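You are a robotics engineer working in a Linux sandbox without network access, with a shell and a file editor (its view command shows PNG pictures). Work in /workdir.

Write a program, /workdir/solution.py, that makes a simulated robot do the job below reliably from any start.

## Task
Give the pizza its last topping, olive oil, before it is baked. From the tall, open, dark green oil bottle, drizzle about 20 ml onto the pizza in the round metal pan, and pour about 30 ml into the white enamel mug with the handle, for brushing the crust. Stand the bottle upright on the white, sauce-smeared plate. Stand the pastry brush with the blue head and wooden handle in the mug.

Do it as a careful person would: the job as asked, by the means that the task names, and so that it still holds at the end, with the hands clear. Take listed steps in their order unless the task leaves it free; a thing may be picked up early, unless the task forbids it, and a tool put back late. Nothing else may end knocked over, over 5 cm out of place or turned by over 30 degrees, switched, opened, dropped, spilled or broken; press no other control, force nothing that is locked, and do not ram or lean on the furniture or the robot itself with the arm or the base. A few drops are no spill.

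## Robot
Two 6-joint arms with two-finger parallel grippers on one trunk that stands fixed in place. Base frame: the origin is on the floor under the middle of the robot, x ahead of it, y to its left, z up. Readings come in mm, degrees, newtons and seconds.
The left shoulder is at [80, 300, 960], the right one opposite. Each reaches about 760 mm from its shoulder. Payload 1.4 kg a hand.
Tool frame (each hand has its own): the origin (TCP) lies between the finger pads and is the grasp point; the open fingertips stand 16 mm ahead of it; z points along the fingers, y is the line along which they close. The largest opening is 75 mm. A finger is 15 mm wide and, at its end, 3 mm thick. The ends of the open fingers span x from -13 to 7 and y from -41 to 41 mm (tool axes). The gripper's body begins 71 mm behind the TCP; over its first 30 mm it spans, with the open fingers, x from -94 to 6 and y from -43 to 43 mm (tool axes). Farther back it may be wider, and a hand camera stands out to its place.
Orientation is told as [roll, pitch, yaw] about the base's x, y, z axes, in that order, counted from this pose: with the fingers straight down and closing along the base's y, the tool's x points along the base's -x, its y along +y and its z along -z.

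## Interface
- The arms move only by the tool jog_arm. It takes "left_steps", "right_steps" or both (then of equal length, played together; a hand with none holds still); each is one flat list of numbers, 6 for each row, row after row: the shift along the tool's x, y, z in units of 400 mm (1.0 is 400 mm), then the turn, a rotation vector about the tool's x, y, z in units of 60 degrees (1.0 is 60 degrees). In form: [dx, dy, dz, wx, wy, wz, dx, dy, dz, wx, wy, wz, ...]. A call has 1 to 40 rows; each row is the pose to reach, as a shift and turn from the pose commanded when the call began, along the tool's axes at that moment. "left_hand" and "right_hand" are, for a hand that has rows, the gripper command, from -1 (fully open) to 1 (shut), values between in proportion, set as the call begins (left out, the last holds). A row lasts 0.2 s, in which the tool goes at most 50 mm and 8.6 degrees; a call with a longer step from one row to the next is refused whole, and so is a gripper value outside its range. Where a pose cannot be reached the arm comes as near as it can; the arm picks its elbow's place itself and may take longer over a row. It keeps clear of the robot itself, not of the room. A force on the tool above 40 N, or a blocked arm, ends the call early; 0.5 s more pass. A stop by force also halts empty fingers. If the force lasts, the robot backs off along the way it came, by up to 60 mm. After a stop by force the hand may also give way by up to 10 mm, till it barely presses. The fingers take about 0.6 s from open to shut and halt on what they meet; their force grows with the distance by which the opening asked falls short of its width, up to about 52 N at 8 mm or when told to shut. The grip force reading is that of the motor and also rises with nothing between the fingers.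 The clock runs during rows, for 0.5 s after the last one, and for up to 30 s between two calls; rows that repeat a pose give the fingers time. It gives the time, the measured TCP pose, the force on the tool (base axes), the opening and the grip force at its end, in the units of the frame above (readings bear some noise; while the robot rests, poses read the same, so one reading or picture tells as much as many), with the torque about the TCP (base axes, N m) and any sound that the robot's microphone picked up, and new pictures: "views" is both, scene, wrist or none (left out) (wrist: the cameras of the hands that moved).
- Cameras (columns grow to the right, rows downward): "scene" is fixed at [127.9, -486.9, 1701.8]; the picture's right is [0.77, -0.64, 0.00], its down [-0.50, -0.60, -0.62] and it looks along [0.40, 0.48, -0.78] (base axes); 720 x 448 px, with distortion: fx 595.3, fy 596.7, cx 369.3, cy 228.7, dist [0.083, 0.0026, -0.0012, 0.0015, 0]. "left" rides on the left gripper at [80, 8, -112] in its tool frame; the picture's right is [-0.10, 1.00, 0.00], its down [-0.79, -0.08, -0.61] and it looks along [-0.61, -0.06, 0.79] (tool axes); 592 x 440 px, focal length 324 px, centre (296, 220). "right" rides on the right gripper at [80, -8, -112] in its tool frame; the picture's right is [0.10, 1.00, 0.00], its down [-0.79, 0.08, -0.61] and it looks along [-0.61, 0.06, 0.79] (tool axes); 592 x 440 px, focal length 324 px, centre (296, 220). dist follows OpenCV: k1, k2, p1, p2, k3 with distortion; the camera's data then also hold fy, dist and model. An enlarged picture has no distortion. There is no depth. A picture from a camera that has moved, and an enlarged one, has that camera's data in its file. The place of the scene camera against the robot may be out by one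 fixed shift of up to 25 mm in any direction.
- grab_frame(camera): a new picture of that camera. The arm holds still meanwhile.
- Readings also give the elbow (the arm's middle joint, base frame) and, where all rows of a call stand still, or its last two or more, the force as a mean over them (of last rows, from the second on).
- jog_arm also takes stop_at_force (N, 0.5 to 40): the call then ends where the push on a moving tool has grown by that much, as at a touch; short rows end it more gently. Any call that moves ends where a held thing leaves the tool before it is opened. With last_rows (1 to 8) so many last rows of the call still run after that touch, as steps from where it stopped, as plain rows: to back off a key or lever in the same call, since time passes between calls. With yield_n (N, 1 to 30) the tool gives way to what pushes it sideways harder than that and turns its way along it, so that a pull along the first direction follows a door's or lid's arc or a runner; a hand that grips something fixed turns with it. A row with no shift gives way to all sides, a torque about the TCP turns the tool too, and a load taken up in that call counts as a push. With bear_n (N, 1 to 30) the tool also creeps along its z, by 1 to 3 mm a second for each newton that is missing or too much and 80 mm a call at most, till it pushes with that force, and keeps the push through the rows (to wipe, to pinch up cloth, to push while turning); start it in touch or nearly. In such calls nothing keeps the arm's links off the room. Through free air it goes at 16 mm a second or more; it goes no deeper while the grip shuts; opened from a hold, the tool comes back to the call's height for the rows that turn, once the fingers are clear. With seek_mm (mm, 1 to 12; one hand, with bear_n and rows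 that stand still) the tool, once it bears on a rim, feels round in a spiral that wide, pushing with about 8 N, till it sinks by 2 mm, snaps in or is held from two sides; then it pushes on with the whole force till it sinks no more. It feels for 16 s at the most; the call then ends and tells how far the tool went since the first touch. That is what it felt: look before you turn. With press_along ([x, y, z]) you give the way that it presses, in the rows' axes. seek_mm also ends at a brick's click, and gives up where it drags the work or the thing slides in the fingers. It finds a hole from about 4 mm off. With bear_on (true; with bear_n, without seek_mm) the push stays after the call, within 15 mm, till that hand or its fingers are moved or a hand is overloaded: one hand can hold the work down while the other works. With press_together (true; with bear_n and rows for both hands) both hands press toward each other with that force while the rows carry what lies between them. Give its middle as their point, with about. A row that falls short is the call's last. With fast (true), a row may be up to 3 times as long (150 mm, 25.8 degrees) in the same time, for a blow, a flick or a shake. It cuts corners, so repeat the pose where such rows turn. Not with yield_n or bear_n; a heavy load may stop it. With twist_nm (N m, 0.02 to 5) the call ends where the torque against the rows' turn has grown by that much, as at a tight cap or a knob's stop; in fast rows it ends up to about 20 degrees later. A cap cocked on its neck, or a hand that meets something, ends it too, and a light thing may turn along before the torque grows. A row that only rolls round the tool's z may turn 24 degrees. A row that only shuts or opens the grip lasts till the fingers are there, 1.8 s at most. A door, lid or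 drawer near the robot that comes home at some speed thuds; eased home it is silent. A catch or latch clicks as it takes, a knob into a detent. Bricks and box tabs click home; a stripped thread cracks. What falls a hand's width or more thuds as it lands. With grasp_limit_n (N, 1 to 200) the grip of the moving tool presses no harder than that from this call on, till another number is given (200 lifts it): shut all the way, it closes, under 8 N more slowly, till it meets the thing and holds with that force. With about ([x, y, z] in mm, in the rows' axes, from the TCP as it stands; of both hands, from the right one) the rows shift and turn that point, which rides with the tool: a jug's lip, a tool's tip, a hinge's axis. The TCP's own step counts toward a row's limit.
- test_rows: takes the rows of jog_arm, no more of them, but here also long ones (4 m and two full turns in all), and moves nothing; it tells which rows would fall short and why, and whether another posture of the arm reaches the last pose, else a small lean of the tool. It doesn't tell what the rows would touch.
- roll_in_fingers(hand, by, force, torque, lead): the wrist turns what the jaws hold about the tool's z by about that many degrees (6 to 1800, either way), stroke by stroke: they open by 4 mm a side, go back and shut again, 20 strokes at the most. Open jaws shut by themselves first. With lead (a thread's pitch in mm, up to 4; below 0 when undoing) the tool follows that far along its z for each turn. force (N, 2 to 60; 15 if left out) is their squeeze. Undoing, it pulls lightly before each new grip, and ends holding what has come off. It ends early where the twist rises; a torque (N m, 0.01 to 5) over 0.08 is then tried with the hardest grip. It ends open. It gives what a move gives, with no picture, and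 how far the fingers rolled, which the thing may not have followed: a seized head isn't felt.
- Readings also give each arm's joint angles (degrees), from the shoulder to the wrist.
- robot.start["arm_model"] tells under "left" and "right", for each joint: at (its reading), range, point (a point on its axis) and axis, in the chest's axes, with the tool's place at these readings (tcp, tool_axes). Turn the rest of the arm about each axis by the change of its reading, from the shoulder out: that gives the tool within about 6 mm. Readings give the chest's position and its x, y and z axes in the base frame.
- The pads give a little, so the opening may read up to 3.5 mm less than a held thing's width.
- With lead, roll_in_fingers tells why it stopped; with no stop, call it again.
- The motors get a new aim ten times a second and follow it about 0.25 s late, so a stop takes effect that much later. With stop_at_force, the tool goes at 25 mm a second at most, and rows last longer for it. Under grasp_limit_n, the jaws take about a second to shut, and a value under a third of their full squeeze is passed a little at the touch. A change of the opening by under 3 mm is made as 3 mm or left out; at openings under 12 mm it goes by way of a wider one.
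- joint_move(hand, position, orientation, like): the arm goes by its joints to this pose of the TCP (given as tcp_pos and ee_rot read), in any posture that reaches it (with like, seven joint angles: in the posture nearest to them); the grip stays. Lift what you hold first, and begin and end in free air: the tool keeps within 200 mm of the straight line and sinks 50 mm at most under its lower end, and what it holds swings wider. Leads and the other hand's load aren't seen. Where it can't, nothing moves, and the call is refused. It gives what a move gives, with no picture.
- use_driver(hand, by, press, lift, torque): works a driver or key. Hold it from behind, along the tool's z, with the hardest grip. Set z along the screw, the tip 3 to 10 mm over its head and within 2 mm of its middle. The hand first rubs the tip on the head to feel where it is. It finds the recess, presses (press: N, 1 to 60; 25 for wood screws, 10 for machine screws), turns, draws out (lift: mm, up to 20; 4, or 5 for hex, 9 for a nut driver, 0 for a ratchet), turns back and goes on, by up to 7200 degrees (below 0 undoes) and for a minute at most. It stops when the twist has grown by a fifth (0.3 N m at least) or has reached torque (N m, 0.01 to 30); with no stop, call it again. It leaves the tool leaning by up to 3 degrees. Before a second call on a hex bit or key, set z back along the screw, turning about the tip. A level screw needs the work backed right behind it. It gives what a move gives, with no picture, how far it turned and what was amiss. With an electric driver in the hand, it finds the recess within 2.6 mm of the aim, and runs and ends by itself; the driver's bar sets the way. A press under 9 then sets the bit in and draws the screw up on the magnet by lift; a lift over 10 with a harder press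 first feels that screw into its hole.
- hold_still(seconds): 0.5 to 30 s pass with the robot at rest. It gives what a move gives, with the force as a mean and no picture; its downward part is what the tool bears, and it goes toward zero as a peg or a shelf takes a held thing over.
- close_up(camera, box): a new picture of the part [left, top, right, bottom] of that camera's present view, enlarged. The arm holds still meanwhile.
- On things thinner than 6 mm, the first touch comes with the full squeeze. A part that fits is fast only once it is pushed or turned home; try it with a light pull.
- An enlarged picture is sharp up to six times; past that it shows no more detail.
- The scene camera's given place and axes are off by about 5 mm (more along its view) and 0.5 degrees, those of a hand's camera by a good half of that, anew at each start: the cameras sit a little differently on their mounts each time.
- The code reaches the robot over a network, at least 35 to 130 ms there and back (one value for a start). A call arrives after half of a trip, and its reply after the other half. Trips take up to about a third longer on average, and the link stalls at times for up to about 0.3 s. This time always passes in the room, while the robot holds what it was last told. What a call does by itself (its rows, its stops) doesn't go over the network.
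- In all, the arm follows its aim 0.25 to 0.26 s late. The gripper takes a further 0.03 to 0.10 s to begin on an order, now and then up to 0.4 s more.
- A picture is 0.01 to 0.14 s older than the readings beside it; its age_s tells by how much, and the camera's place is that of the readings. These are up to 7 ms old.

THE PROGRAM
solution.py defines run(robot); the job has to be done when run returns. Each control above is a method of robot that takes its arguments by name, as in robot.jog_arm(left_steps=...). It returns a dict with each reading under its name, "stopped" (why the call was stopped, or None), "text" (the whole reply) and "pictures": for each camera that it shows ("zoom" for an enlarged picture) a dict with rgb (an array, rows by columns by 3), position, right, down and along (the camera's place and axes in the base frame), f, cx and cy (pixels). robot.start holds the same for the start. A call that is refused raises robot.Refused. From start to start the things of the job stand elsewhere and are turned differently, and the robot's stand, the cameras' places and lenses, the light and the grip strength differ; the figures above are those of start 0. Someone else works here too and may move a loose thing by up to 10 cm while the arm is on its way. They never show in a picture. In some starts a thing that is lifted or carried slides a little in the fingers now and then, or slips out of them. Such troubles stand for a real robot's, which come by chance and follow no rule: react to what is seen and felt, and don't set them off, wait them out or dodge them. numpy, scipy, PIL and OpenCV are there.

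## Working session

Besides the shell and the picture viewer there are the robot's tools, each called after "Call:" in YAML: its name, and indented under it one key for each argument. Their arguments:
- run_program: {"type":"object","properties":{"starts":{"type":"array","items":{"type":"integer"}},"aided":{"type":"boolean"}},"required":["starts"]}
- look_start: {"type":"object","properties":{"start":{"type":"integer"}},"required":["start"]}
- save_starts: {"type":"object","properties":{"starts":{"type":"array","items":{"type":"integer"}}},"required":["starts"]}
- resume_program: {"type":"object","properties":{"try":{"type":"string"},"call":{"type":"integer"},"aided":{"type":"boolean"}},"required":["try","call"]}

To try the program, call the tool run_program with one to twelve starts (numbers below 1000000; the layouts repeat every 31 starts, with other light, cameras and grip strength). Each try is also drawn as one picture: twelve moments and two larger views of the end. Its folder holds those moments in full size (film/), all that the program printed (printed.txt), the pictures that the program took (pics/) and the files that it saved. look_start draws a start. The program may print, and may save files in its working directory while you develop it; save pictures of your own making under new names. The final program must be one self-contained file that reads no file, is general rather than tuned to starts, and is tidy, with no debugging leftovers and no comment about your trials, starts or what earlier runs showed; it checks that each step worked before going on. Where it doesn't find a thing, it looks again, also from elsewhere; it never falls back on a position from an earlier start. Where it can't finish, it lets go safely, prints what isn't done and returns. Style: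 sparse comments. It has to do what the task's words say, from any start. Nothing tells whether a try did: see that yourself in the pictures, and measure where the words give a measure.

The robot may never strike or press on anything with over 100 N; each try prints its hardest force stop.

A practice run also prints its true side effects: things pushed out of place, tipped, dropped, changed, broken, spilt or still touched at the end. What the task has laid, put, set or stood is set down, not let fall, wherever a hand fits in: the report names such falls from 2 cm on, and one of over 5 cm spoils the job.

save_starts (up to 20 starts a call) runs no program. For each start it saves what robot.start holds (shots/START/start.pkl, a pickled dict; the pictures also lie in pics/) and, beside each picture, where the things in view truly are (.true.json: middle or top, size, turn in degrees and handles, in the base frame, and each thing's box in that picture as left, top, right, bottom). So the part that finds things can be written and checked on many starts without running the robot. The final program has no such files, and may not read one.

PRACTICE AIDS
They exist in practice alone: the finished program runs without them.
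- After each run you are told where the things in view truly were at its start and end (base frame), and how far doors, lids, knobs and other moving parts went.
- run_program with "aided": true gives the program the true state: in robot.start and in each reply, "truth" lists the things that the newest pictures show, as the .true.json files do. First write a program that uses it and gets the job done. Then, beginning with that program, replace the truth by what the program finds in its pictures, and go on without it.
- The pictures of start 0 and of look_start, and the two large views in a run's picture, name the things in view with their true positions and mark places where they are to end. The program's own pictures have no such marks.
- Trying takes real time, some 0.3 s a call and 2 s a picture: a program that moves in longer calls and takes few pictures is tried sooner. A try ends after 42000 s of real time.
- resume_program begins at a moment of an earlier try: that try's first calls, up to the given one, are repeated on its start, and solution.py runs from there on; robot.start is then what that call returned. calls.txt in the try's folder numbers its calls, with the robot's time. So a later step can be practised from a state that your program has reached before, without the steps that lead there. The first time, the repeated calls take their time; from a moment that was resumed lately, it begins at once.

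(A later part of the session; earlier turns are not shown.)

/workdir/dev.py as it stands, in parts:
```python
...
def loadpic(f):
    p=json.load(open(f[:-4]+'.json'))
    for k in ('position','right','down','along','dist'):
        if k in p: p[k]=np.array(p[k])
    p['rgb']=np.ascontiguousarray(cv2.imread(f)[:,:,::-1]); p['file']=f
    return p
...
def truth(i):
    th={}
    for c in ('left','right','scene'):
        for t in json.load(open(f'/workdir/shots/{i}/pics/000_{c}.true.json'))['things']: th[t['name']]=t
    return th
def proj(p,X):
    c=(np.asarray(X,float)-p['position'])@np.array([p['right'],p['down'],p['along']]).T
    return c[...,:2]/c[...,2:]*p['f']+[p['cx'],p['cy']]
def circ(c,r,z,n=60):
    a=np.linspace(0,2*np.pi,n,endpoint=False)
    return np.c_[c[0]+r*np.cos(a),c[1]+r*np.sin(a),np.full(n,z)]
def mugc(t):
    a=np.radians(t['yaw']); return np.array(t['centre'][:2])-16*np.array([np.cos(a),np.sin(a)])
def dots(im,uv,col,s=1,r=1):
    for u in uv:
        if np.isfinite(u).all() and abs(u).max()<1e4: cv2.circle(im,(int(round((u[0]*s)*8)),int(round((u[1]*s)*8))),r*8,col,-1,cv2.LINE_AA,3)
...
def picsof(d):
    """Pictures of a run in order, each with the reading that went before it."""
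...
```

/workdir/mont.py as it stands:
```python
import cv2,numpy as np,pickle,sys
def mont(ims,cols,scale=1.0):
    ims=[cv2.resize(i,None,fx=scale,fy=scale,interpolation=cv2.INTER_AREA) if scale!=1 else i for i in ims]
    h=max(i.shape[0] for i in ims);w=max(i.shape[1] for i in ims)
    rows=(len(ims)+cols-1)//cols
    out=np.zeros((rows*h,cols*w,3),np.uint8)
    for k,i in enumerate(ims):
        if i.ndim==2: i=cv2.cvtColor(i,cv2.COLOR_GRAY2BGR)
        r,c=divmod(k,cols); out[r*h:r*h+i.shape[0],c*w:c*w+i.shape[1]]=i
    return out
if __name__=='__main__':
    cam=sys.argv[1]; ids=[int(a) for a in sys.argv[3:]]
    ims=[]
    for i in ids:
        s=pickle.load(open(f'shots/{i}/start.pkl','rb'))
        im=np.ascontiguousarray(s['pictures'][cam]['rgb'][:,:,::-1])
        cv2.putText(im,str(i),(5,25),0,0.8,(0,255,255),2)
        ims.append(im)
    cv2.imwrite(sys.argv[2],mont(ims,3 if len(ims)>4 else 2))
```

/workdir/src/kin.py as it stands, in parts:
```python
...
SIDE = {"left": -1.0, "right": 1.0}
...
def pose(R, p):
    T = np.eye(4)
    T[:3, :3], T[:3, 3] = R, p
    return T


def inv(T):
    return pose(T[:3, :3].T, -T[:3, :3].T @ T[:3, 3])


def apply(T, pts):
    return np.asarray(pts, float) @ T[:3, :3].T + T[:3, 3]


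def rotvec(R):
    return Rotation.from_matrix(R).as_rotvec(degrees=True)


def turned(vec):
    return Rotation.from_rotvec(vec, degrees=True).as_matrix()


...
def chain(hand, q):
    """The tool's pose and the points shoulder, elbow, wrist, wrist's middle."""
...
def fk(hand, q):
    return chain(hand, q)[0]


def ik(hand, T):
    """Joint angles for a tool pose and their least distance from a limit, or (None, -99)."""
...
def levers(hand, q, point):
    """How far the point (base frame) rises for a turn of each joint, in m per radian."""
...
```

Call:
run_program:
  starts: [0,1,19]
  aided: true

```text
start 0: the program ran to its end; ended at 143 s after 98 calls; force stops 0; side effects: none; picture: runs/008_start0/film.png
truly, at the start (base frame, mm): olive oil bottle middle [521.0, -288.0, 884.0], turned -53.0 degrees; pizza pan middle [691.0, 57.0, 763.0], turned 90.0 degrees; enamel mug middle [405.0, -54.0, 780.0], turned -98.0 degrees; side plate middle [682.0, -250.0, 750.0], turned -179.0 degrees; pastry brush middle [547.0, 371.0, 746.0], turned -113.0 degrees; mug top [407.0, -39.0, 744.0], turned -98.0 degrees; large glass bowl middle [440.0, 580.0, 779.0], turned 90.0 degrees; garlic slice middle [546.0, 111.0, 755.0], turned 90.0 degrees; green pepper strip middle [596.0, 165.0, 761.0], turned 90.0 degrees; red pepper strip middle [587.0, 139.0, 756.0], turned 90.0 degrees; red pepper strip middle [557.0, 92.0, 756.0], turned 90.0 degrees; green pepper strip middle [580.0, 86.0, 759.0], turned 90.0 degrees; green pepper strip middle [553.0, 46.0, 757.0], turned 90.0 degrees
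truly, at the end (base frame, mm): olive oil bottle middle [521.0, -288.0, 884.0], turned -53.0 degrees; pizza pan middle [691.0, 57.0, 763.0], turned 90.0 degrees; enamel mug middle [405.0, -54.0, 780.0], turned -98.0 degrees; side plate middle [682.0, -250.0, 750.0], turned -179.0 degrees; pastry brush middle [547.0, 371.0, 746.0], turned -113.0 degrees; large glass bowl middle [440.0, 580.0, 779.0], turned 90.0 degrees; green pepper strip middle [436.0, 784.0, 784.0], turned 90.0 degrees; green pepper strip middle [405.0, 772.0, 776.0], turned 91.0 degrees; red pepper strip middle [428.0, 796.0, 787.0], turned 89.0 degrees; green pepper strip middle [414.0, 784.0, 778.0], turned 90.0 degrees; green pepper strip middle [417.0, 810.0, 783.0], turned 89.0 degrees

start 1: the program ran to its end; ended at 141 s after 96 calls; force stops 0; side effects: none; picture: runs/008_start1/film.png
truly, at the start (base frame, mm): olive oil bottle middle [457.0, -52.0, 884.0], turned 106.0 degrees; pizza pan middle [741.0, 107.0, 763.0], turned 90.0 degrees; enamel mug middle [470.0, 81.0, 780.0], turned -162.0 degrees; side plate middle [710.0, -215.0, 750.0], turned 98.0 degrees; pastry brush middle [607.0, 471.0, 746.0], turned 161.0 degrees; onion sliver middle [617.0, 1.0, 767.0], turned 90.0 degrees; garlic slice middle [596.0, 161.0, 755.0], turned 90.0 degrees; red pepper strip middle [607.0, 142.0, 756.0], turned 90.0 degrees; onion sliver middle [653.0, -6.0, 758.0], turned 89.0 degrees; green pepper strip middle [603.0, 96.0, 757.0], turned 90.0 degrees; red pepper strip middle [683.0, -20.0, 756.0], turned 90.0 degrees; red pepper strip middle [637.0, 189.0, 756.0], turned 90.0 degrees; red pepper strip middle [654.0, 14.0, 756.0], turned 90.0 degrees;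 green pepper strip middle [630.0, 136.0, 759.0], turned 90.0 degrees; green pepper strip middle [646.0, 215.0, 761.0], turned 90.0 degrees; rolling pin middle [800.0, -410.0, 761.0], turned 180.0 degrees
truly, at the end (base frame, mm): olive oil bottle middle [457.0, -52.0, 884.0], turned 106.0 degrees; pizza pan middle [741.0, 107.0, 763.0], turned 90.0 degrees; enamel mug middle [470.0, 81.0, 780.0], turned -162.0 degrees; side plate middle [710.0, -215.0, 750.0], turned 98.0 degrees; pastry brush middle [607.0, 471.0, 746.0], turned 161.0 degrees; large glass bowl middle [490.0, 630.0, 779.0], turned 90.0 degrees

start 19: the program ran to its end; ended at 158 s after 106 calls; force stops 0; side effects: none; picture: runs/008_start19/film.png
truly, at the start (base frame, mm): olive oil bottle middle [489.0, -184.0, 884.0], turned -11.0 degrees; pizza pan middle [691.0, 57.0, 763.0], turned 90.0 degrees; enamel mug middle [380.0, 61.0, 780.0], turned -119.0 degrees; side plate middle [663.0, -269.0, 750.0], turned 103.0 degrees; pastry brush middle [602.0, 355.0, 746.0], turned -165.0 degrees; mug top [387.0, 74.0, 744.0], turned -119.0 degrees; red pepper strip middle [557.0, 93.0, 756.0], turned 90.0 degrees; green pepper strip middle [553.0, 46.0, 757.0], turned 90.0 degrees; red pepper strip middle [587.0, 140.0, 756.0], turned 90.0 degrees; green pepper strip middle [580.0, 86.0, 759.0], turned 90.0 degrees; green pepper strip middle [596.0, 165.0, 761.0], turned 90.0 degrees; red pepper strip middle [592.0, 113.0, 756.0], turned 90.0 degrees; green pepper strip middle [596.0, 92.0, 756.0], turned 90.0 degrees; green pepper strip middle [566.0, 3.0, 757.0], turned 90.0 degrees; onion sliver middle [576.0, 18.0, 755.0], turned 90.0 degrees; red pepper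 strip middle [589.0, 44.0, 757.0], turned 90.0 degrees
truly, at the end (base frame, mm): olive oil bottle middle [489.0, -184.0, 884.0], turned -11.0 degrees; pizza pan middle [691.0, 57.0, 763.0], turned 90.0 degrees; enamel mug middle [380.0, 61.0, 780.0], turned -119.0 degrees; side plate middle [663.0, -269.0, 750.0], turned 103.0 degrees; pastry brush middle [602.0, 355.0, 746.0], turned -165.0 degrees; large glass bowl middle [440.0, 580.0, 779.0], turned 90.0 degrees; green pepper strip middle [436.0, 784.0, 784.0], turned 90.0 degrees; red pepper strip middle [428.0, 796.0, 787.0], turned 89.0 degrees; green pepper strip middle [417.0, 810.0, 783.0], turned 89.0 degrees; red pepper strip middle [410.0, 823.0, 784.0], turned 89.0 degrees
```

```bash
cd /workdir; cat > ba.py <<'E'
from dev import *
from kin import *
import itertools,time
def fingers(h,w,f,cx,cy):
    m=np.ones((h,w),np.uint8)
    P=np.array([[45,340],[190,160],[228,160],[228,300],[365,300],[365,160],[400,160],[560,320],[592,440],[0,440]],float)
    P=(P-[296,220])/324.4*f+[cx,cy]
    cv2.fillPoly(m,[P.astype(np.int32)],0); return m
sift=cv2.SIFT_create(2500,contrastThreshold=0.015,enable_precise_upscale=True)
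def views(d):
    V=[]
    for e in picsof(d):
        if e['n']==0 or e['cam']=='scene': continue
        p=loadpic(e['file']); g=cv2.cvtColor(p['rgb'],cv2.COLOR_RGB2GRAY)
        kp,de=sift.detectAndCompute(g,fingers(*g.shape,p['f'],p['cx'],p['cy']))
        uv=np.array([k.pt for k in kp]); de=np.sqrt(de/de.sum(1,keepdims=True))
        ray=np.c_[(uv+HALF-[p['cx'],p['cy']])/p['f'],np.ones(len(uv))]; ray/=np.linalg.norm(ray,axis=1,keepdims=True)
        V.append(dict(hand=e['cam'],q=np.delete(e['last'][e['cam']+'_joint angles'],2),T0=pose(np.array([p['right'],p['down'],p['along']]).T,p['position']),ray=ray,de=de,file=e['file']))
    return V
HALF=0.5
def match(V):
    M=[]
    for i,j in itertools.combinations(range(len(V)),2):
        a,b=V[i],V[j]; S=a['de']@b['de'].T
        k=S.argmax(1); r=np.arange(len(k)); s1=S[r,k]; back=S.argmax(0); S[r,k]=-1; s2=S.max(1)
        ok=((1-s1)<0.64*(1-s2))&(back[k]==r)
        A,B=a['ray'][ok],b['ray'][k[ok]]
        e=epi(A@a['T0'][:3,:3].T,B@b['T0'][:3,:3].T,b['T0'][:3,3]-a['T0'][:3,3])[0]
        A,B=A[abs(e)<.12],B[abs(e)<.12]
        if len(A)<15: continue
        E,m=cv2.findEssentialMat(A[:,:2]/A[:,2:],B[:,:2]/B[:,2:],np.eye(3),cv2.RANSAC,.999,1/324)
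        if m is None or m.sum()<max(14,.4*len(A)): continue
        m=m.ravel()>0; M.append((i,j,A[m],B[m]))
    return M
def epi(di,dj,B):
    n=np.cross(di,dj); u=np.cross(dj,B); v=np.cross(B,di); s=np.sqrt((u*u).sum(1)+(v*v).sum(1))[:,None]
    g=n/s; e=g@B; g=g-np.outer(e,B)/(B@B)
    return e,np.c_[np.cross(di,u)/s,-g],np.c_[np.cross(dj,v)/s,g]
def solve(V,M,model,x,sig,scales=(30,15,8,4,2,1,1,.6,.6,.6,.6,.6)):
    """model(x,i)->(T,idx)"""
    for c in scales:
        Ts=[];Js=[]
        for i in range(len(V)):
            T,idx=model(x,i); J=np.zeros((6,len(x)))
            for k in idx:
                y=x.copy(); y[k]+=1e-3; U=model(y,i)[0]; D=U[:3,:3]@T[:3,:3].T
                J[:,k]=np.r_[(D[2,1]-D[1,2])/2,(D[0,2]-D[2,0])/2,(D[1,0]-D[0,1])/2,U[:3,3]-T[:3,3]]/1e-3
            Ts.append(T);Js.append(J)
        H=np.zeros((6*len(V),)*2); g=np.zeros(6*len(V)); es=[]
        for i,j,A,B in M:
            e,Ji,Jj=epi(A@Ts[i][:3,:3].T,B@Ts[j][:3,:3].T,Ts[j][:3,3]-Ts[i][:3,3])
            e=e*324; J=np.c_[Ji,Jj]*324; w=1/(1+(e/c)**2)/(c*c); idx=np.r_[6*i:6*i+6,6*j:6*j+6]
            H[np.ix_(idx,idx)]+=J.T@(J*w[:,None]); g[idx]+=J.T@(w*e); es.append(e)
        J=np.vstack(Js); A=J.T@H@J+np.diag(1/sig**2); x=x-np.linalg.solve(A,J.T@g+x/sig**2)
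    return x,[model(x,i)[0] for i in range(len(V))],np.median(abs(np.concatenate(es))),A
if __name__=='__main__':
  for st in (0,1,19):
    t=time.time(); V=views(f'runs/008_start{st}'); M=match(V)
    for v in V: v.pop('de'); v['X']=inv(fk(v['hand'],v['q']))@v['T0']
    pickle.dump((V,M),open(f'v/ba{st}.pkl','wb'))
    cnt=np.zeros(len(V),int)
    for i,j,A,B in M: cnt[[i,j]]+=len(A)
    print(st,len(V),len(M),'cross',sum(len(A) for i,j,A,B in M if V[i]['hand']!=V[j]['hand']),cnt,time.time()-t)
E
python3 ba.py; cat > t6.py <<'E'
from ba import *
np.set_printoptions(precision=2)
for st in (0,1,19):
    V,M=pickle.load(open(f'v/ba{st}.pkl','rb')); n=len(V)
    def model(x,i):
        v=V[i]; o=12*(v['hand']=='right'); k=24+6*i
        T=fk(v['hand'],v['q']+x[o:o+6]+x[k:k+6])@v['X']@pose(turned(x[o+6:o+9]),x[o+9:o+12])
        return T,list(range(o,o+12))+list(range(k,k+6))
    sig=np.r_[[3]*6,[.3]*3,[2.5]*3,[3]*6,[.3]*3,[2.5]*3,[.3]*(6*n)]
    x,Ts,e,A=solve(V,M,model,np.zeros(len(sig)),sig)
    r=x[24:].reshape(-1,6); L=np.array([v['hand']=='left' for v in V])
    print(st,'e',round(e,3),'\n L',x[:12],'res',r[L].std(0),'\n R',x[12:24],'res',r[~L].std(0))
    if st==0:
        for v,rr in list(zip(V,r))[:21]: print(v['q'],rr)
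    pickle.dump((x,Ts),open(f'v/sol{st}.pkl','wb'))
E
time python3 t6.py
```

```text
0 42 201 cross 1236 [ 627  160  148  441  283  143  529  337   56  514  755  380  543  636  114  578  495   94  647  420   56  642  378  468  262  438  187 1012  804   18  693  700   49
  618  737  278  176  530  162 1144  618   66] 9.81338620185852
1 42 151 cross 283 [585 103 266 339 587  14 425 740 317 275 266 162 436 534 286 596  38 133 455 532 200 211 158   0 434 313   0 343 177 145  95 256   0 436 296  32 259 308 314 267  48  59] 7.8812243938446045
19 42 214 cross 1665 [ 275  329  276  866  613    0  413  246  394  772  620  478  649  337  372  533  179  120  485  807   29  441  572   96 1025 1371  146  256  239  199  486 1349  141
  527  344  188 1051  803  111  143  250   43] 10.037431716918945
0 e 0.187 
 L [ 1.26  0.68 -0.92 -3.9  -1.58  1.19 -0.18 -0.15 -0.15  0.56  1.6  -1.05] res [0.12 0.31 0.4  0.3  0.12 0.12] 
 R [-1.46  0.47 -0.01 -0.43  1.06 -1.72  0.04 -0.04 -0.1   1.09 -0.34  5.76] res [0.14 0.1  0.09 0.1  0.16 0.1 ]
[ -0.7   2.2  84.4  66.8  65.5 -42.1] [-0.13 -0.09 -0.27 -0.    0.04  0.03]
[10.6 46.7 61.8 42.6 94.8 43.6] [-0.08 -0.03 -0.03  0.03  0.01 -0.03]
[ 40.7  17.8 121.3  -0.5 118.4  77.5] [ 0.14 -0.19  0.16  0.22  0.2  -0.26]
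[ 21.1 -10.4 113.1  41.7  99.9  -7.6] [ 0.23 -0.17  0.09 -0.06 -0.02  0.1 ]
[ 7.3 45.7 65.  48.6 90.8 38.6] [ 0.09 -0.09 -0.02 -0.03  0.02 -0.1 ]
[-21.5 -14.3 121.3  38.7  63.6   5.8] [-0.02 -0.16 -0.12 -0.06 -0.18 -0.04]
[-12.6  15.   77.6  75.5  73.9  -0.8] [-0.01 -0.14 -0.33 -0.12  0.02  0.26]
[ 21.   39.   57.4  67.7  82.  -68.5] [-0.2   0.07 -0.01 -0.07 -0.16  0.1 ]
[-12.6  67.7  30.8  40.2  55.8 -39.5] [-0.15 -0.74 -0.68 -0.62 -0.03  0.01]
[-13.7  35.6  48.9  76.1  74.3 -18.9] [ 0.04  1.05  1.55  1.1  -0.29 -0.16]
[36.3 32.4 77.5 33.1 96.6 39. ] [-0.07  0.04  0.08 -0.02 -0.17 -0.18]
[ -3.5  21.3  83.3  53.9  44.4 -77.2] [ 0.14  0.08 -0.24  0.01  0.16  0.14]
[33.6 27.8 63.5 56.1 78.7 14.6] [ 0.03  0.25 -0.17 -0.06  0.1  -0.  ]
[  7.9  29.3  68.4  53.8  79.3 -24.6] [ 0.1   0.02 -0.12 -0.1   0.1   0.15]
[ 32.  -25.1 146.3  -4.1  85.   17.6] [ 0.11 -0.06  0.09 -0.17 -0.04 -0.09]
[  7.1 -13.9 109.8  53.2  72.6 -34.5] [ 0.1  -0.31  0.12 -0.11 -0.01 -0.04]
[ 33.9  45.4  48.5  75.5 120.7  61.1] [-0.03  0.14 -0.04 -0.18 -0.05  0.  ]
[-36.8  15.1 114.5  41.4  37.7 -61.3] [-0.21  0.17  0.13 -0.03  0.09 -0.01]
[-11.5  25.5  65.2  66.3  67.7 -17. ] [ 0.09  0.03 -0.34 -0.11 -0.01  0.15]
[ 19.8  32.6  82.4  42.   61.5 -52.6] [-0.15 -0.05  0.05  0.1   0.11 -0.08]
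[ -5.6  17.1 123.4   2.1  59.8 -24. ] [-0.04  0.18  0.07  0.26  0.1   0.06]
1 e 0.191 
 L [ 1.61  0.28 -1.24 -1.64 -2.56  1.35  0.16 -0.14 -0.13  0.24  2.26  5.91] res [0.12 0.23 0.25 0.25 0.13 0.11] 
 R [-1.62  0.28 -0.66  4.39  1.81  2.19 -0.11 -0.31 -0.19 -0.44 -2.8  -1.44] res [0.13 0.49 0.49 0.39 0.15 0.14]
19 e 0.185 
 L [ 0.59  0.31  0.52  2.65  0.15 -3.02  0.06  0.25  0.16  1.78 -0.5   4.61] res [0.13 0.06 0.09 0.12 0.13 0.11] 
 R [-0.43  0.57  0.53  3.79  0.78  1.04  0.18 -0.16 -0.06 -1.37  0.72  2.54] res [0.14 0.18 0.21 0.17 0.15 0.12]
real	0m3.669s
user	0m6.673s
sys	0m0.111s
```

```bash
cd /workdir; cat > t7.py <<'E'
from ba import *
ims=[]
for st,ids in ((0,(0,7,27,39)),(1,(0,7,24,33)),(19,(3,10,25,31))):
    V,M=pickle.load(open(f'v/ba{st}.pkl','rb')); x,Ts=pickle.load(open(f'v/sol{st}.pkl','rb')); th=truth(st)
    for i in ids:
        p=loadpic(V[i]['file']); T=Ts[i]; p['right'],p['down'],p['along']=T[:3,:3].T; p['position']=T[:3,3]; p['cx']-=.5;p['cy']-=.5
        im=bgr(p)[:260].copy()
        dots(im,proj(p,circ(th['pizza pan']['centre'],181,786)),(0,255,0))
        dots(im,proj(p,circ(th['side plate']['centre'],99,760)),(0,255,0))
        dots(im,proj(p,circ(mugc(th['enamel mug']),43,820)),(0,255,0))
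        ims.append(im)
cv2.imwrite('v/a.png',mont(ims,4,.85))
E
python3 t7.py
```

```text
(no output)
```

View /workdir/v/a.png

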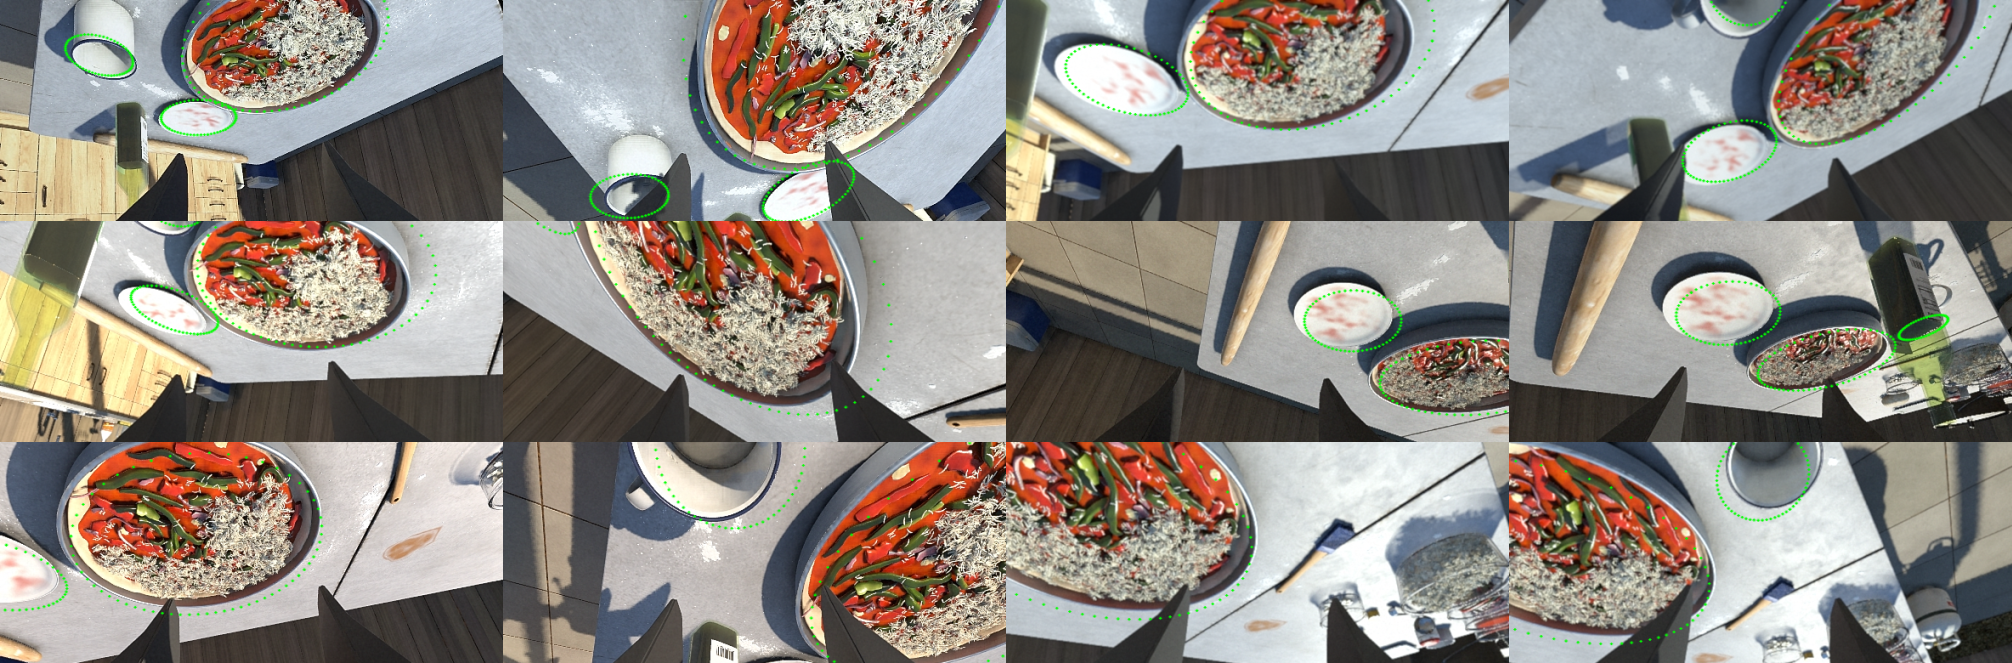

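```bash
cd /workdir; cat > t8.py <<'E'
from ba import *
from scipy.optimize import minimize
np.set_printoptions(precision=2)
def samp(img,uv):
    sh=uv.shape[:-1]; u=uv.reshape(-1,1,2).astype(np.float32)
    o=[cv2.remap(img,u[i:i+30000],None,cv2.INTER_LINEAR,borderValue=0) for i in range(0,len(u),30000)]
    return np.concatenate(o).reshape(sh+img.shape[2:])
def pr(T,X):
    c=apply(inv(T),X); return c[:,:2]/np.maximum(c[:,2:],1)*324.4+[295.5,219.5]
def prep(f):
    p=loadpic(f); g=np.log(p['rgb'].astype(np.float32).mean(2)+15); h,w=g.shape
    mask=fingers(h,w,p['f'],p['cx'],p['cy']).astype(np.float32); mask[:3]=0;mask[:,:3]=0;mask[:,-3:]=0
    gs=cv2.GaussianBlur(g,(0,0),1.0); gx=cv2.Sobel(gs,-1,1,0)/8; gy=cv2.Sobel(gs,-1,0,1)/8
    mag=np.hypot(gx,gy)+1e-6; a=mag/(mag+0.03)
    return cv2.GaussianBlur(g,(0,0),.6),mask,np.dstack([cv2.GaussianBlur(a*(gx*gx-gy*gy)/mag**2,(0,0),1.5)*mask,cv2.GaussianBlur(a*2*gx*gy/mag**2,(0,0),1.5)*mask])
def nrm(T,c,n=100):
    X=circ(c,c[3],c[2],n); u=pr(T,X); t=np.roll(u,-1,0)-np.roll(u,1,0); t/=np.linalg.norm(t,axis=1,keepdims=True)+1e-9
    n=np.c_[t[:,1],-t[:,0]]; return u,n*np.sign(((u-u.mean(0))*n).sum())
for st in (0,1,19):
    V,M=pickle.load(open(f'v/ba{st}.pkl','rb')); x,Ts=pickle.load(open(f'v/sol{st}.pkl','rb')); th=truth(st)
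    P=[prep(v['file']) for v in V]; E=[]
    for kind,(c0,z,r) in enumerate(((th['pizza pan']['centre'][:2],784,178),(th['side plate']['centre'][:2],759,98),(mugc(th['enamel mug']),818,41))):
        def score(c):
            s=0
            for T,(g,m,CS) in zip(Ts,P):
                u,n=nrm(T,c,50); v=samp(CS,u); s+=(v[:,0]*(n[:,0]**2-n[:,1]**2)+v[:,1]*2*n[:,0]*n[:,1]).sum()
            return -s
        best=min((score([c0[0]+a,c0[1]+b,z+d,r]),a,b,d) for a in range(-30,31,6) for b in range(-42,43,6) for d in (-7,0,7))
        c=minimize(score,[c0[0]+best[1],c0[1]+best[2],z+best[3],r],method='Powell',options=dict(xtol=.02,ftol=1e-4)).x
        for rng in (5,3):
            obs=[]
            for i,(T,(g,m,CS)) in enumerate(zip(Ts,P)):
                u,n=nrm(T,c); d=np.arange(-rng-2,rng+2.01,.25); Q=samp(g,u[:,None]+n[:,None]*d[None,:,None])
                ridge=Q[:,8:-8]-(Q[:,:-16]+Q[:,16:])/2; R=[ridge,Q[:,5:-11]-Q[:,11:-5],-ridge][kind]
                k=R.argmax(1); ok=(R.max(1)>.08)&(samp(m,u)>.99)&(k>0)&(k<R.shape[1]-1)
                if ok.sum()>10: obs.append((i,kind,np.flatnonzero(ok),(u+n*d[8:-8][k][:,None])[ok],n[ok]))
            f=lambda c:np.concatenate([((pr(Ts[i],circ(c,c[3],c[2],100)[k])-t)*n).sum(1) for i,_,k,t,n in obs])
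            o=least_squares(f,c,loss='cauchy',f_scale=.5); c=o.x
        print(st,kind,'in BA frame',c-[*c0,z,0],'n',len(o.fun),'med',np.median(abs(o.fun)).round(2)); E+=obs
    pickle.dump(E,open(f'v/edges{st}.pkl','wb'))
E
time python3 t8.py
```

```text
0 0 in BA frame [ 12.34 -19.82  -4.25 181.06] n 2662 med 0.66
0 1 in BA frame [  1.64 -21.57  -4.65 100.28] n 1752 med 0.5
0 2 in BA frame [  8.64 -13.92  -3.16  43.36] n 1162 med 0.55
1 0 in BA frame [  6.78 -29.53   3.39 181.42] n 2663 med 0.72
1 1 in BA frame [-11.25 -28.39   5.04  99.55] n 1568 med 0.51
1 2 in BA frame [  1.91 -20.57   3.01  43.22] n 1513 med 0.6
19 0 in BA frame [-14.54  -1.71  -6.23 180.18] n 2575 med 0.58
19 1 in BA frame [-17.2   -3.4   -6.08 100.24] n 1575 med 0.49
19 2 in BA frame [-15.33  -2.49  -2.85  43.  ] n 1595 med 0.46
real	0m29.334s
user	0m26.916s
sys	0m0.540s
```

```bash
cd /workdir; cat > t9.py <<'E'
from ba import *
np.set_printoptions(precision=2)
def pr(T,X):
    c=apply(inv(T),X); return c[:,:2]/np.maximum(c[:,2:],1)*324.4+[295.5,219.5]
out=[]
for st in (0,1,19):
    V,M=pickle.load(open(f'v/ba{st}.pkl','rb')); x,Ts=pickle.load(open(f'v/sol{st}.pkl','rb')); th=truth(st); E=pickle.load(open(f'v/edges{st}.pkl','rb'))
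    C=np.array([[*th['pizza pan']['centre'][:2],784,180],[*th['side plate']['centre'][:2],759,99.5],[*mugc(th['enamel mug']),818,42]],float); C0=C.copy(); n=len(V)
    T0=[T.copy() for T in Ts]
    for c in (30,15,8,4,2,1,1,.6,.6,.6,.5,.5,.5,.5):
        H=np.zeros((6*n+12,)*2); g=np.zeros(6*n+12); es=[];ee=[]
        for i,j,A,B in M:
            e,Ji,Jj=epi(A@Ts[i][:3,:3].T,B@Ts[j][:3,:3].T,Ts[j][:3,3]-Ts[i][:3,3])
            e=e*324; J=np.c_[Ji,Jj]*324; cc=min(c,1); w=1/(1+(e/cc)**2)/(cc*cc); idx=np.r_[6*i:6*i+6,6*j:6*j+6]
            H[np.ix_(idx,idx)]+=J.T@(J*w[:,None]); g[idx]+=J.T@(w*e); es.append(e)
        for i,kind,k,t,nn in E:
            def f(y):
                cc=C[kind]+y[6:]; T=pose(turned(np.degrees(y[:3]))@Ts[i][:3,:3],Ts[i][:3,3]+y[3:6])
                return ((pr(T,circ(cc,cc[3],cc[2],100)[k])-t)*nn).sum(1)
            e=f(np.zeros(10)); J=np.array([(f(np.eye(10)[a]*1e-5)-e)/1e-5 for a in range(10)]).T
            w=1/(1+(e/c)**2)/(c*c)*.5; idx=np.r_[6*i:6*i+6,6*n+4*kind:6*n+4*kind+4]
            H[np.ix_(idx,idx)]+=J.T@(J*w[:,None]); g[idx]+=J.T@(w*e); ee.append(e)
        sig=np.r_[np.tile([.05]*3+[30]*3,n),np.tile([.3,.3,1,2],3)]
        cur=np.r_[np.concatenate([np.r_[np.radians(rotvec(T[:3,:3]@U[:3,:3].T)),T[:3,3]-U[:3,3]] for T,U in zip(Ts,T0)]),(C-C0).ravel()]
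        A=H+np.diag(1/sig**2); d=-np.linalg.solve(A,g+cur/sig**2)
        Ts=[pose(turned(np.degrees(d[6*i:6*i+3]))@T[:3,:3],T[:3,3]+d[6*i+3:6*i+6]) for i,T in enumerate(Ts)]; C+=d[6*n:].reshape(3,4)
    sd=np.sqrt(np.diag(np.linalg.inv(A)))[:6*n].reshape(n,6)
    print(st,np.median(abs(np.concatenate(es))).round(2),np.median(abs(np.concatenate(ee))).round(2),(C-C0)[:,:3].ravel(),C[:,3])
    for v,T,s in zip(V,Ts,sd):
        if s[3:].max()<2: out.append(dict(st=st,hand=v['hand'],q=v['q'],X=v['X'],T=T,sd=s,file=v['file']))
pickle.dump(out,open('v/free.pkl','wb'))
np.set_printoptions(precision=1)
for st,h in ((0,'left'),(1,'right')):
  for f in out:
    if f['st']==st and f['hand']==h:
        Mq=fk(h,f['q']); T=f['T']@inv(f['X'])
        print(f['q'],'dp',T[:3,3]-Mq[:3,3],'rt',rotvec(Mq[:3,:3].T@T[:3,:3]),'dq',ik(h,T)[0]-f['q'],f['sd'][3:].max().round(1))
  print()
E
time python3 t9.py
```

```text
0 0.19 0.34 [ 0.46  0.61 -0.06 -0.77 -0.06  0.31  0.36 -0.6  -0.33] [180.63 100.26  43.13]
1 0.2 0.26 [ 0.91  0.29 -0.31 -0.66  0.28  0.36 -0.26 -0.63  0.09] [180.61  99.97  43.  ]
19 0.19 0.28 [ 0.75  0.7  -0.42 -0.72  0.06  0.57 -0.09 -0.77 -0.22] [180.68 100.31  42.95]
[ -0.7   2.2  84.4  66.8  65.5 -42.1] dp [-0.3 -0.8 12. ] rt [-1.7 -4.5  0.3] dq [-1.  -3.5  2.7 -3.7 -2.2  0.9] 0.8
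[10.6 46.7 61.8 42.6 94.8 43.6] dp [-1.3 -1.1 13. ] rt [ 4.1 -2.1 -2. ] dq [-0.5 -5.2  8.  -7.1 -1.7  1.3] 1.0
[ 40.7  17.8 121.3  -0.5 118.4  77.5] dp [-8.7 -7.2 15.5] rt [ 4.2  0.4 -3.4] dq [ 1.2 -3.6  4.  -4.4 -0.4  2.2] 0.7
[ 21.1 -10.4 113.1  41.7  99.9  -7.6] dp [-2.3 -9.9 12. ] rt [ 1.2 -4.8 -2.2] dq [ 0.9 -3.6  1.9 -2.9 -1.2  2.2] 0.7
[ 7.3 45.7 65.  48.6 90.8 38.6] dp [ 0.5 -2.3 10.1] rt [ 4.3 -2.6 -1.4] dq [-0.4 -5.   7.8 -7.4 -1.8  1. ] 0.7
[-21.5 -14.3 121.3  38.7  63.6   5.8] dp [ 1.   4.8 16.3] rt [ 2.3 -4.   0.5] dq [-2.4 -2.6  0.4 -1.6 -3.3 -0.4] 1.3
[-12.6  15.   77.6  75.5  73.9  -0.8] dp [4.1 2.9 7. ] rt [ 1.9 -5.  -0.5] dq [-1.5 -3.5  3.5 -4.7 -2.3  0.6] 0.9
[ 21.   39.   57.4  67.7  82.  -68.5] dp [-2.9 -5.9  5.7] rt [-3.2 -3.4 -1.2] dq [ 0.  -5.   7.6 -6.9 -1.9  1.9] 0.7
[-12.6  67.7  30.8  40.2  55.8 -39.5] dp [-1.1  6.8 29.9] rt [-2.4 -5.5  2.2] dq [ -1.2  -9.7  15.9 -12.7  -2.5   0.8] 1.5
[-13.7  35.6  48.9  76.1  74.3 -18.9] dp [ -8.7  -2.2 -11.1] rt [ 1.7 -1.6 -1.4] dq [-1.  -5.  11.1 -6.8 -2.5  0.7] 0.8
[36.3 32.4 77.5 33.1 96.6 39. ] dp [-5.4 -7.1 12.8] rt [ 4.1 -2.6 -1.8] dq [ 0.5 -4.1  5.8 -6.3 -1.2  1.7] 0.7
[ -3.5  21.3  83.3  53.9  44.4 -77.2] dp [-4.1  0.1 11.7] rt [-2.7 -2.4  1.8] dq [-0.7 -4.1  4.7 -4.6 -2.   0.6] 0.7
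[33.6 27.8 63.5 56.1 78.7 14.6] dp [-4.1 -7.3 11.7] rt [ 2.6 -4.  -0.6] dq [ 0.4 -4.3  5.8 -6.2 -1.2  1.9] 0.8
[  7.9  29.3  68.4  53.8  79.3 -24.6] dp [-0.8 -4.3 10.6] rt [-0.3 -4.9 -0.8] dq [-0.2 -4.5  6.  -6.1 -1.9  1.5] 0.8
[ 32.  -25.1 146.3  -4.1  85.   17.6] dp [-10.9  -6.4  17.4] rt [ 2.9 -4.4 -0.6] dq [ 1.8 -4.9  2.7 -2.9  0.2  1.8] 1.5
[  7.1 -13.9 109.8  53.2  72.6 -34.5] dp [-1.2 -5.3 12.4] rt [-1.1 -4.9  0. ] dq [-0.2 -3.8  2.  -3.  -1.9  1.4] 0.7
[ 33.9  45.4  48.5  75.5 120.7  61.1] dp [-2.2 -8.5  3.5] rt [ 4.3 -0.5 -3.9] dq [ 0.4 -5.8  9.4 -8.1 -1.5  2. ] 0.8
[-36.8  15.1 114.5  41.4  37.7 -61.3] dp [-5.6 14.3  7.4] rt [-1.4 -3.1  1.5] dq [-3.5 -1.   0.5  0.6 -2.6 -3.7] 1.3
[-11.5  25.5  65.2  66.3  67.7 -17. ] dp [1.4 1.6 9.5] rt [ 0.6 -4.9  0.1] dq [-1.1 -4.1  5.2 -5.7 -2.5  0.7] 0.8
[ 19.8  32.6  82.4  42.   61.5 -52.6] dp [-3.3 -4.  10.9] rt [-2.2 -3.7  0.5] dq [-0.  -4.2  5.7 -6.  -1.5  1.7] 0.7
[ -5.6  17.1 123.4   2.1  59.8 -24. ] dp [-4.2  4.7 13.2] rt [ 0.2 -4.   0.3] dq [-1.9 -3.4  3.5 -3.4 -3.   0.2] 1.1

[ 17.6   4.7  78.3  59.   86.5 -25.1] dp [ -2.4  -2.9 -10.6] rt [-0.1  4.3  1.8] dq [ 0.3  2.6 -2.1  3.5  1.8  1.8] 0.8
[ 34.3 -10.9 124.6  34.9  88.5 -41.2] dp [ 0.4 -9.5 -9.4] rt [-1.4  3.9  1.9] dq [-1.1  2.7 -1.4  2.6  1.   0.9] 0.7
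[-18.8  -2.2  78.4  66.2  80.6 -32.2] dp [ -4.7   6.6 -10.5] rt [-0.7  4.   2.3] dq [ 1.6  1.5 -0.8  2.9  2.3  3.1] 1.0
[-7.5 16.1 98.7 32.4 75.2 -5.1] dp [-3.4  3.9 -8.5] rt [1.5 3.9 2.6] dq [ 1.1  2.4 -2.7  3.9  2.4  2.7] 0.8
[-13.2  48.8  67.3  61.   35.7 -88.8] dp [-4.9  4.  -7.1] rt [-2.7  1.8  4.8] dq [ 0.8  3.1 -4.8  5.3  1.7  2.4] 1.0
[ -6.1   5.1  91.4  72.   57.1 -96. ] dp [-6.  -0.5 -8. ] rt [-3.6  1.2  3.9] dq [ 0.6  2.4 -1.9  3.2  1.6  2.5] 0.8
[  6.7  36.9  60.6  52.2  63.3 -56.6] dp [ -5.8  -1.6 -11.4] rt [-2.1  3.5  3.6] dq [ 0.4  3.1 -4.2  5.1  1.8  2.2] 0.8
[15.2 63.  29.8 43.  71.8  5.8] dp [-17.2  -3.2 -46.6] rt [2.9 8.2 4.4] dq [ 0.6  8.  -9.3 10.   2.3  2.2] 0.8
[ 16.2  13.8  50.6  78.6  73.6 -69.2] dp [-0.5 -4.7  4.7] rt [0.1 1.6 1.8] dq [-0.   2.  -4.6  3.2  1.5  1.6] 1.4
[ -8.9  13.6  96.9  53.9  54.7 -94.6] dp [ -6.    3.5 -10.5] rt [-3.5  1.4  3.9] dq [ 1.2  2.3 -1.8  2.9  1.9  3. ] 0.8
[ 52.6 -11.6 140.8 -11.5 131.5  -4.7] dp [  9.   -3.1 -12.1] rt [ 1.4  2.9 -1.5] dq [-1.3  3.8 -2.   1.3  0.4  0.1] 1.3
[-23.7  22.7  66.1  76.3  53.2 -55.3] dp [-4.7  8.8 -5.4] rt [-1.7  3.3  3.9] dq [ 1.5  2.  -2.3  3.4  2.   3.4] 0.9
[-24.5  -7.8 115.3  46.   62.5   9.4] dp [-0.8 10.1 -6.5] rt [2.4 3.1 3.3] dq [ 2.6  1.8 -1.1  2.1  2.8  4.2] 1.0
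[ -0.7  23.8 100.9   5.1  32.4 -40.3] dp [  1.9   3.8 -14.3] rt [0.1 2.8 5.2] dq [ 0.9  2.3 -2.3  3.   2.5  3.1] 1.9
[ -2.7  14.9  57.5  76.2  65.7 -68.5] dp [ -5.1   2.5 -12.4] rt [-2.9  2.8  3.3] dq [ 1.   2.3 -2.   3.4  1.9  2.6] 1.1
[-16.2  22.2  83.2  59.5  71.2  -2.9] dp [-3.4  8.7 -3.2] rt [1.6 3.7 2.6] dq [ 1.6  2.2 -2.8  3.9  2.1  3.1] 0.9
[-5.3 45.4 71.9 31.5 41.1  6.8] dp [ 0.7  4.6 -8.1] rt [2.4 2.4 4.8] dq [ 0.9  2.6 -4.2  4.7  2.5  2.9] 0.7
[ 52.5  33.   52.7  67.1 118.   53.4] dp [  7.1 -10.5  -6.8] rt [ 3.8  0.8 -0.7] dq [-1.   3.4 -4.8  4.9  1.2  0.2] 0.8
[   6.6   33.1   78.1   58.3   66.3 -110.8] dp [-5.5 -2.6 -8.7] rt [-4.2  0.2  3.1] dq [ 0.4  3.1 -4.1  5.   1.7  1.9] 1.2
[55.1  8.8 99.3 31.2 99.1 -5.6] dp [  5.6 -13.5  -9.7] rt [1.2 4.2 0.7] dq [-1.4  1.8 -1.6  3.8  0.7  0.2] 1.0

real	0m5.459s
user	0m4.976s
sys	0m0.106s
```

```bash
cd /workdir; cat > t10.py <<'E'
from dev import *
from kin import *
np.set_printoptions(precision=2)
F=pickle.load(open('v/free.pkl','rb'))
def grav(h,q):
    T,(s,e,w,m)=chain(h,q)
    t=levers(h,q,apply(T,[-44,0,-120]))*0.9*9.8
    t[:4]+=levers(h,q,(w+m)/2)[:4]*.4*9.8
    t[:3]+=levers(h,q,e+.6*(w-e))[:3]*1.1*9.8
    t[:2]+=levers(h,q,(e+s)/2)[:2]*1.4*9.8
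    return -t
for mode in ('off+base','+tilt','+flex','+lash'):
 print(mode)
 for st in (0,1,19):
  for h in SIDE:
    G=[f for f in F if f['st']==st and f['hand']==h]
    X=np.median([f['X'] for f in G],0); G=[f for f in G if abs(f['X']-X)[:3,3].max()<1.2]
    u,_,vt=np.linalg.svd(X[:3,:3]); X[:3,:3]=u@vt
    for f in G: f['g']=grav(h,f['q'])
    sig=np.r_[[4]*6,[.3]*3,[2.5]*3,[30]*3,[1e-3+(mode=='+tilt')*2]*2,[1e-3+(mode=='+flex')*.5]*6,[1e-3+(mode=='+lash')*.5]*6]
    def res(x,raw=False):
        o=[]
        for f in G:
            T=pose(turned([*x[15:17],0]),x[12:15]+np.array([60,-300*SIDE[h],920]))@pose(np.eye(3),[-60,300*SIDE[h],-920])@fk(h,f['q']+x[:6]+x[17:23]*f['g']+x[23:29]*np.tanh(f['g']/.05))@f['X']@pose(turned(x[6:9]),x[9:12])
            E=inv(T)@f['T']; o.append(np.r_[rotvec(E[:3,:3]),E[:3,3]])
        o=np.array(o)
        if raw: return o
        return np.r_[(o/[.15,.15,.15,1,1,1]).ravel(),x/sig]
    o=least_squares(res,np.zeros(len(sig)),loss='soft_l1',x_scale=sig); r=res(o.x,True); x=o.x
    ex={'off+base':x[6:12],'+tilt':x[15:17],'+flex':x[17:23],'+lash':x[23:]}[mode]
    print(st,h[0],len(G),'c%.0f'%o.cost,x[:6],x[12:15].round(1),ex,'rms',np.sqrt((r**2).mean(0))[[0,1,2]].mean().round(2),np.sqrt((r**2).mean(0))[3:].mean().round(2))
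E
time python3 t10.py
```

```text
off+base
0 l 18 c108 [-0.34  0.18 -0.16 -4.37 -1.8   1.31] [-17.3   3.    0.2] [-0.3  -0.08 -0.06 -0.3   2.92 -0.7 ] rms 0.48 2.23
0 r 21 c43 [ 0.01  0.39 -0.24 -0.28  1.19 -2.05] [-3.4  5.8  1.2] [-0.03 -0.09 -0.13  1.24 -0.63  6.75] rms 0.15 1.02
1 l 18 c56 [-0.55 -0.62  0.97 -2.94 -2.59  1.81] [-8.4  2.9  0.7] [ 0.4  -0.01 -0.02  0.1   2.98  8.63] rms 0.17 1.3
1 r 19 c113 [ 0.08  0.02 -0.3   4.47  1.77  1.67] [13.1  3.9 -2.8] [-0.18 -0.03 -0.06  1.53 -1.41  0.28] rms 0.55 3.11
19 l 20 c62 [ 0.45 -0.3   0.72  2.53  0.27 -3.09] [11.6  0.5 -0.5] [ 0.    0.31  0.14  1.96 -0.48  6.04] rms 0.22 1.0
19 r 18 c83 [-0.05 -0.03  0.42  4.15  1.04  0.92] [14.9  1.6 -1.7] [-0.11 -0.41 -0.17 -1.09  0.81  3.46] rms 0.35 1.38
+tilt
0 l 18 c105 [-0.33  0.37 -0.1  -4.44 -1.91  1.39] [-17.    3.6   0.5] [ 0.07 -0.29] rms 0.48 2.25
0 r 21 c35 [ 0.05  0.27 -0.15 -0.25  0.99 -1.83] [-2.1  5.   0. ] [-0.29 -0.15] rms 0.13 0.9
1 l 18 c48 [-0.58 -1.05  0.77 -2.8  -2.55  1.71] [-9.4  2.3  1.2] [-0.1  0.6] rms 0.16 1.16
1 r 19 c112 [ 0.07 -0.08 -0.4   4.53  1.68  1.68] [12.7  3.6 -2.5] [-0.12  0.16] rms 0.54 3.06
19 l 20 c52 [ 0.45  0.27  0.83  2.43  0.04 -2.91] [12.8  1.1 -1.2] [-0.01 -0.78] rms 0.17 1.01
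19 r 18 c68 [-0.07  0.23  0.72  3.9   0.81  1.18] [16.7  1.2 -2.5] [-0.16 -0.63] rms 0.32 1.42
+flex
0 l 18 c103 [-0.31 -0.15  1.47 -4.34 -1.77  1.34] [-16.7   3.2   0.1] [-0.    0.03 -0.3   0.04  0.14 -0.  ] rms 0.46 2.24
0 r 21 c38 [ 0.04 -0.09 -0.28 -0.4   1.2  -2.03] [-2.7  6.1  0.4] [ 0.    0.04  0.01  0.47  0.28 -0.  ] rms 0.12 0.96
1 l 18 c45 [-0.59 -1.14  0.14 -3.16 -2.69  1.76] [-7.5  2.8  1.6] [ 0.    0.03  0.22  0.47  1.61 -0.  ] rms 0.12 1.25
1 r 19 c103 [ 0.06 -0.5  -0.83  4.23  1.68  1.64] [13.5  3.7 -2.1] [ 0.    0.05  0.13  0.51  1.04 -0.  ] rms 0.49 2.95
19 l 20 c55 [ 0.44 -0.62  0.94  2.27  0.27 -3.09] [11.8  0.4 -0.5] [-0.    0.03 -0.05  0.65  0.08  0.  ] rms 0.19 1.01
19 r 18 c71 [ 0.05 -0.9   1.13  4.    1.07  1.04] [16.3  1.3 -2.2] [-0.    0.08 -0.11  0.49  0.12  0.  ] rms 0.31 1.23
+lash
0 l 18 c107 [-0.34  0.18 -0.16 -4.27 -1.81  1.31] [-17.3   3.    0.2] [ 0.    0.   -0.   -0.05  0.07  0.  ] rms 0.48 2.22
0 r 21 c41 [ 0.    0.38 -0.23 -0.43  1.19 -2.05] [-3.4  5.9  1.3] [ 0.    0.01 -0.    0.2   0.1   0.  ] rms 0.13 1.04
1 l 18 c53 [-0.53 -0.61  0.95 -2.86 -2.67  1.81] [-8.4  3.1  0.8] [ 0.   -0.01  0.01 -0.04  0.21  0.  ] rms 0.16 1.3
1 r 19 c110 [ 0.08  0.03 -0.28  4.37  1.66  1.64] [13.3  4.  -2.6] [ 0.    0.   -0.    0.14  0.19  0.  ] rms 0.54 3.12
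19 l 20 c62 [ 0.45 -0.29  0.69  2.48  0.27 -3.08] [11.6  0.6 -0.6] [ 0.   -0.    0.01  0.04 -0.03  0.  ] rms 0.22 1.0
19 r 18 c83 [-0.06 -0.03  0.41  4.12  1.01  0.9 ] [14.9  1.7 -1.7] [ 0.   -0.    0.01  0.05  0.07  0.  ] rms 0.35 1.38
real	0m24.800s
user	0m22.387s
sys	0m0.129s
```

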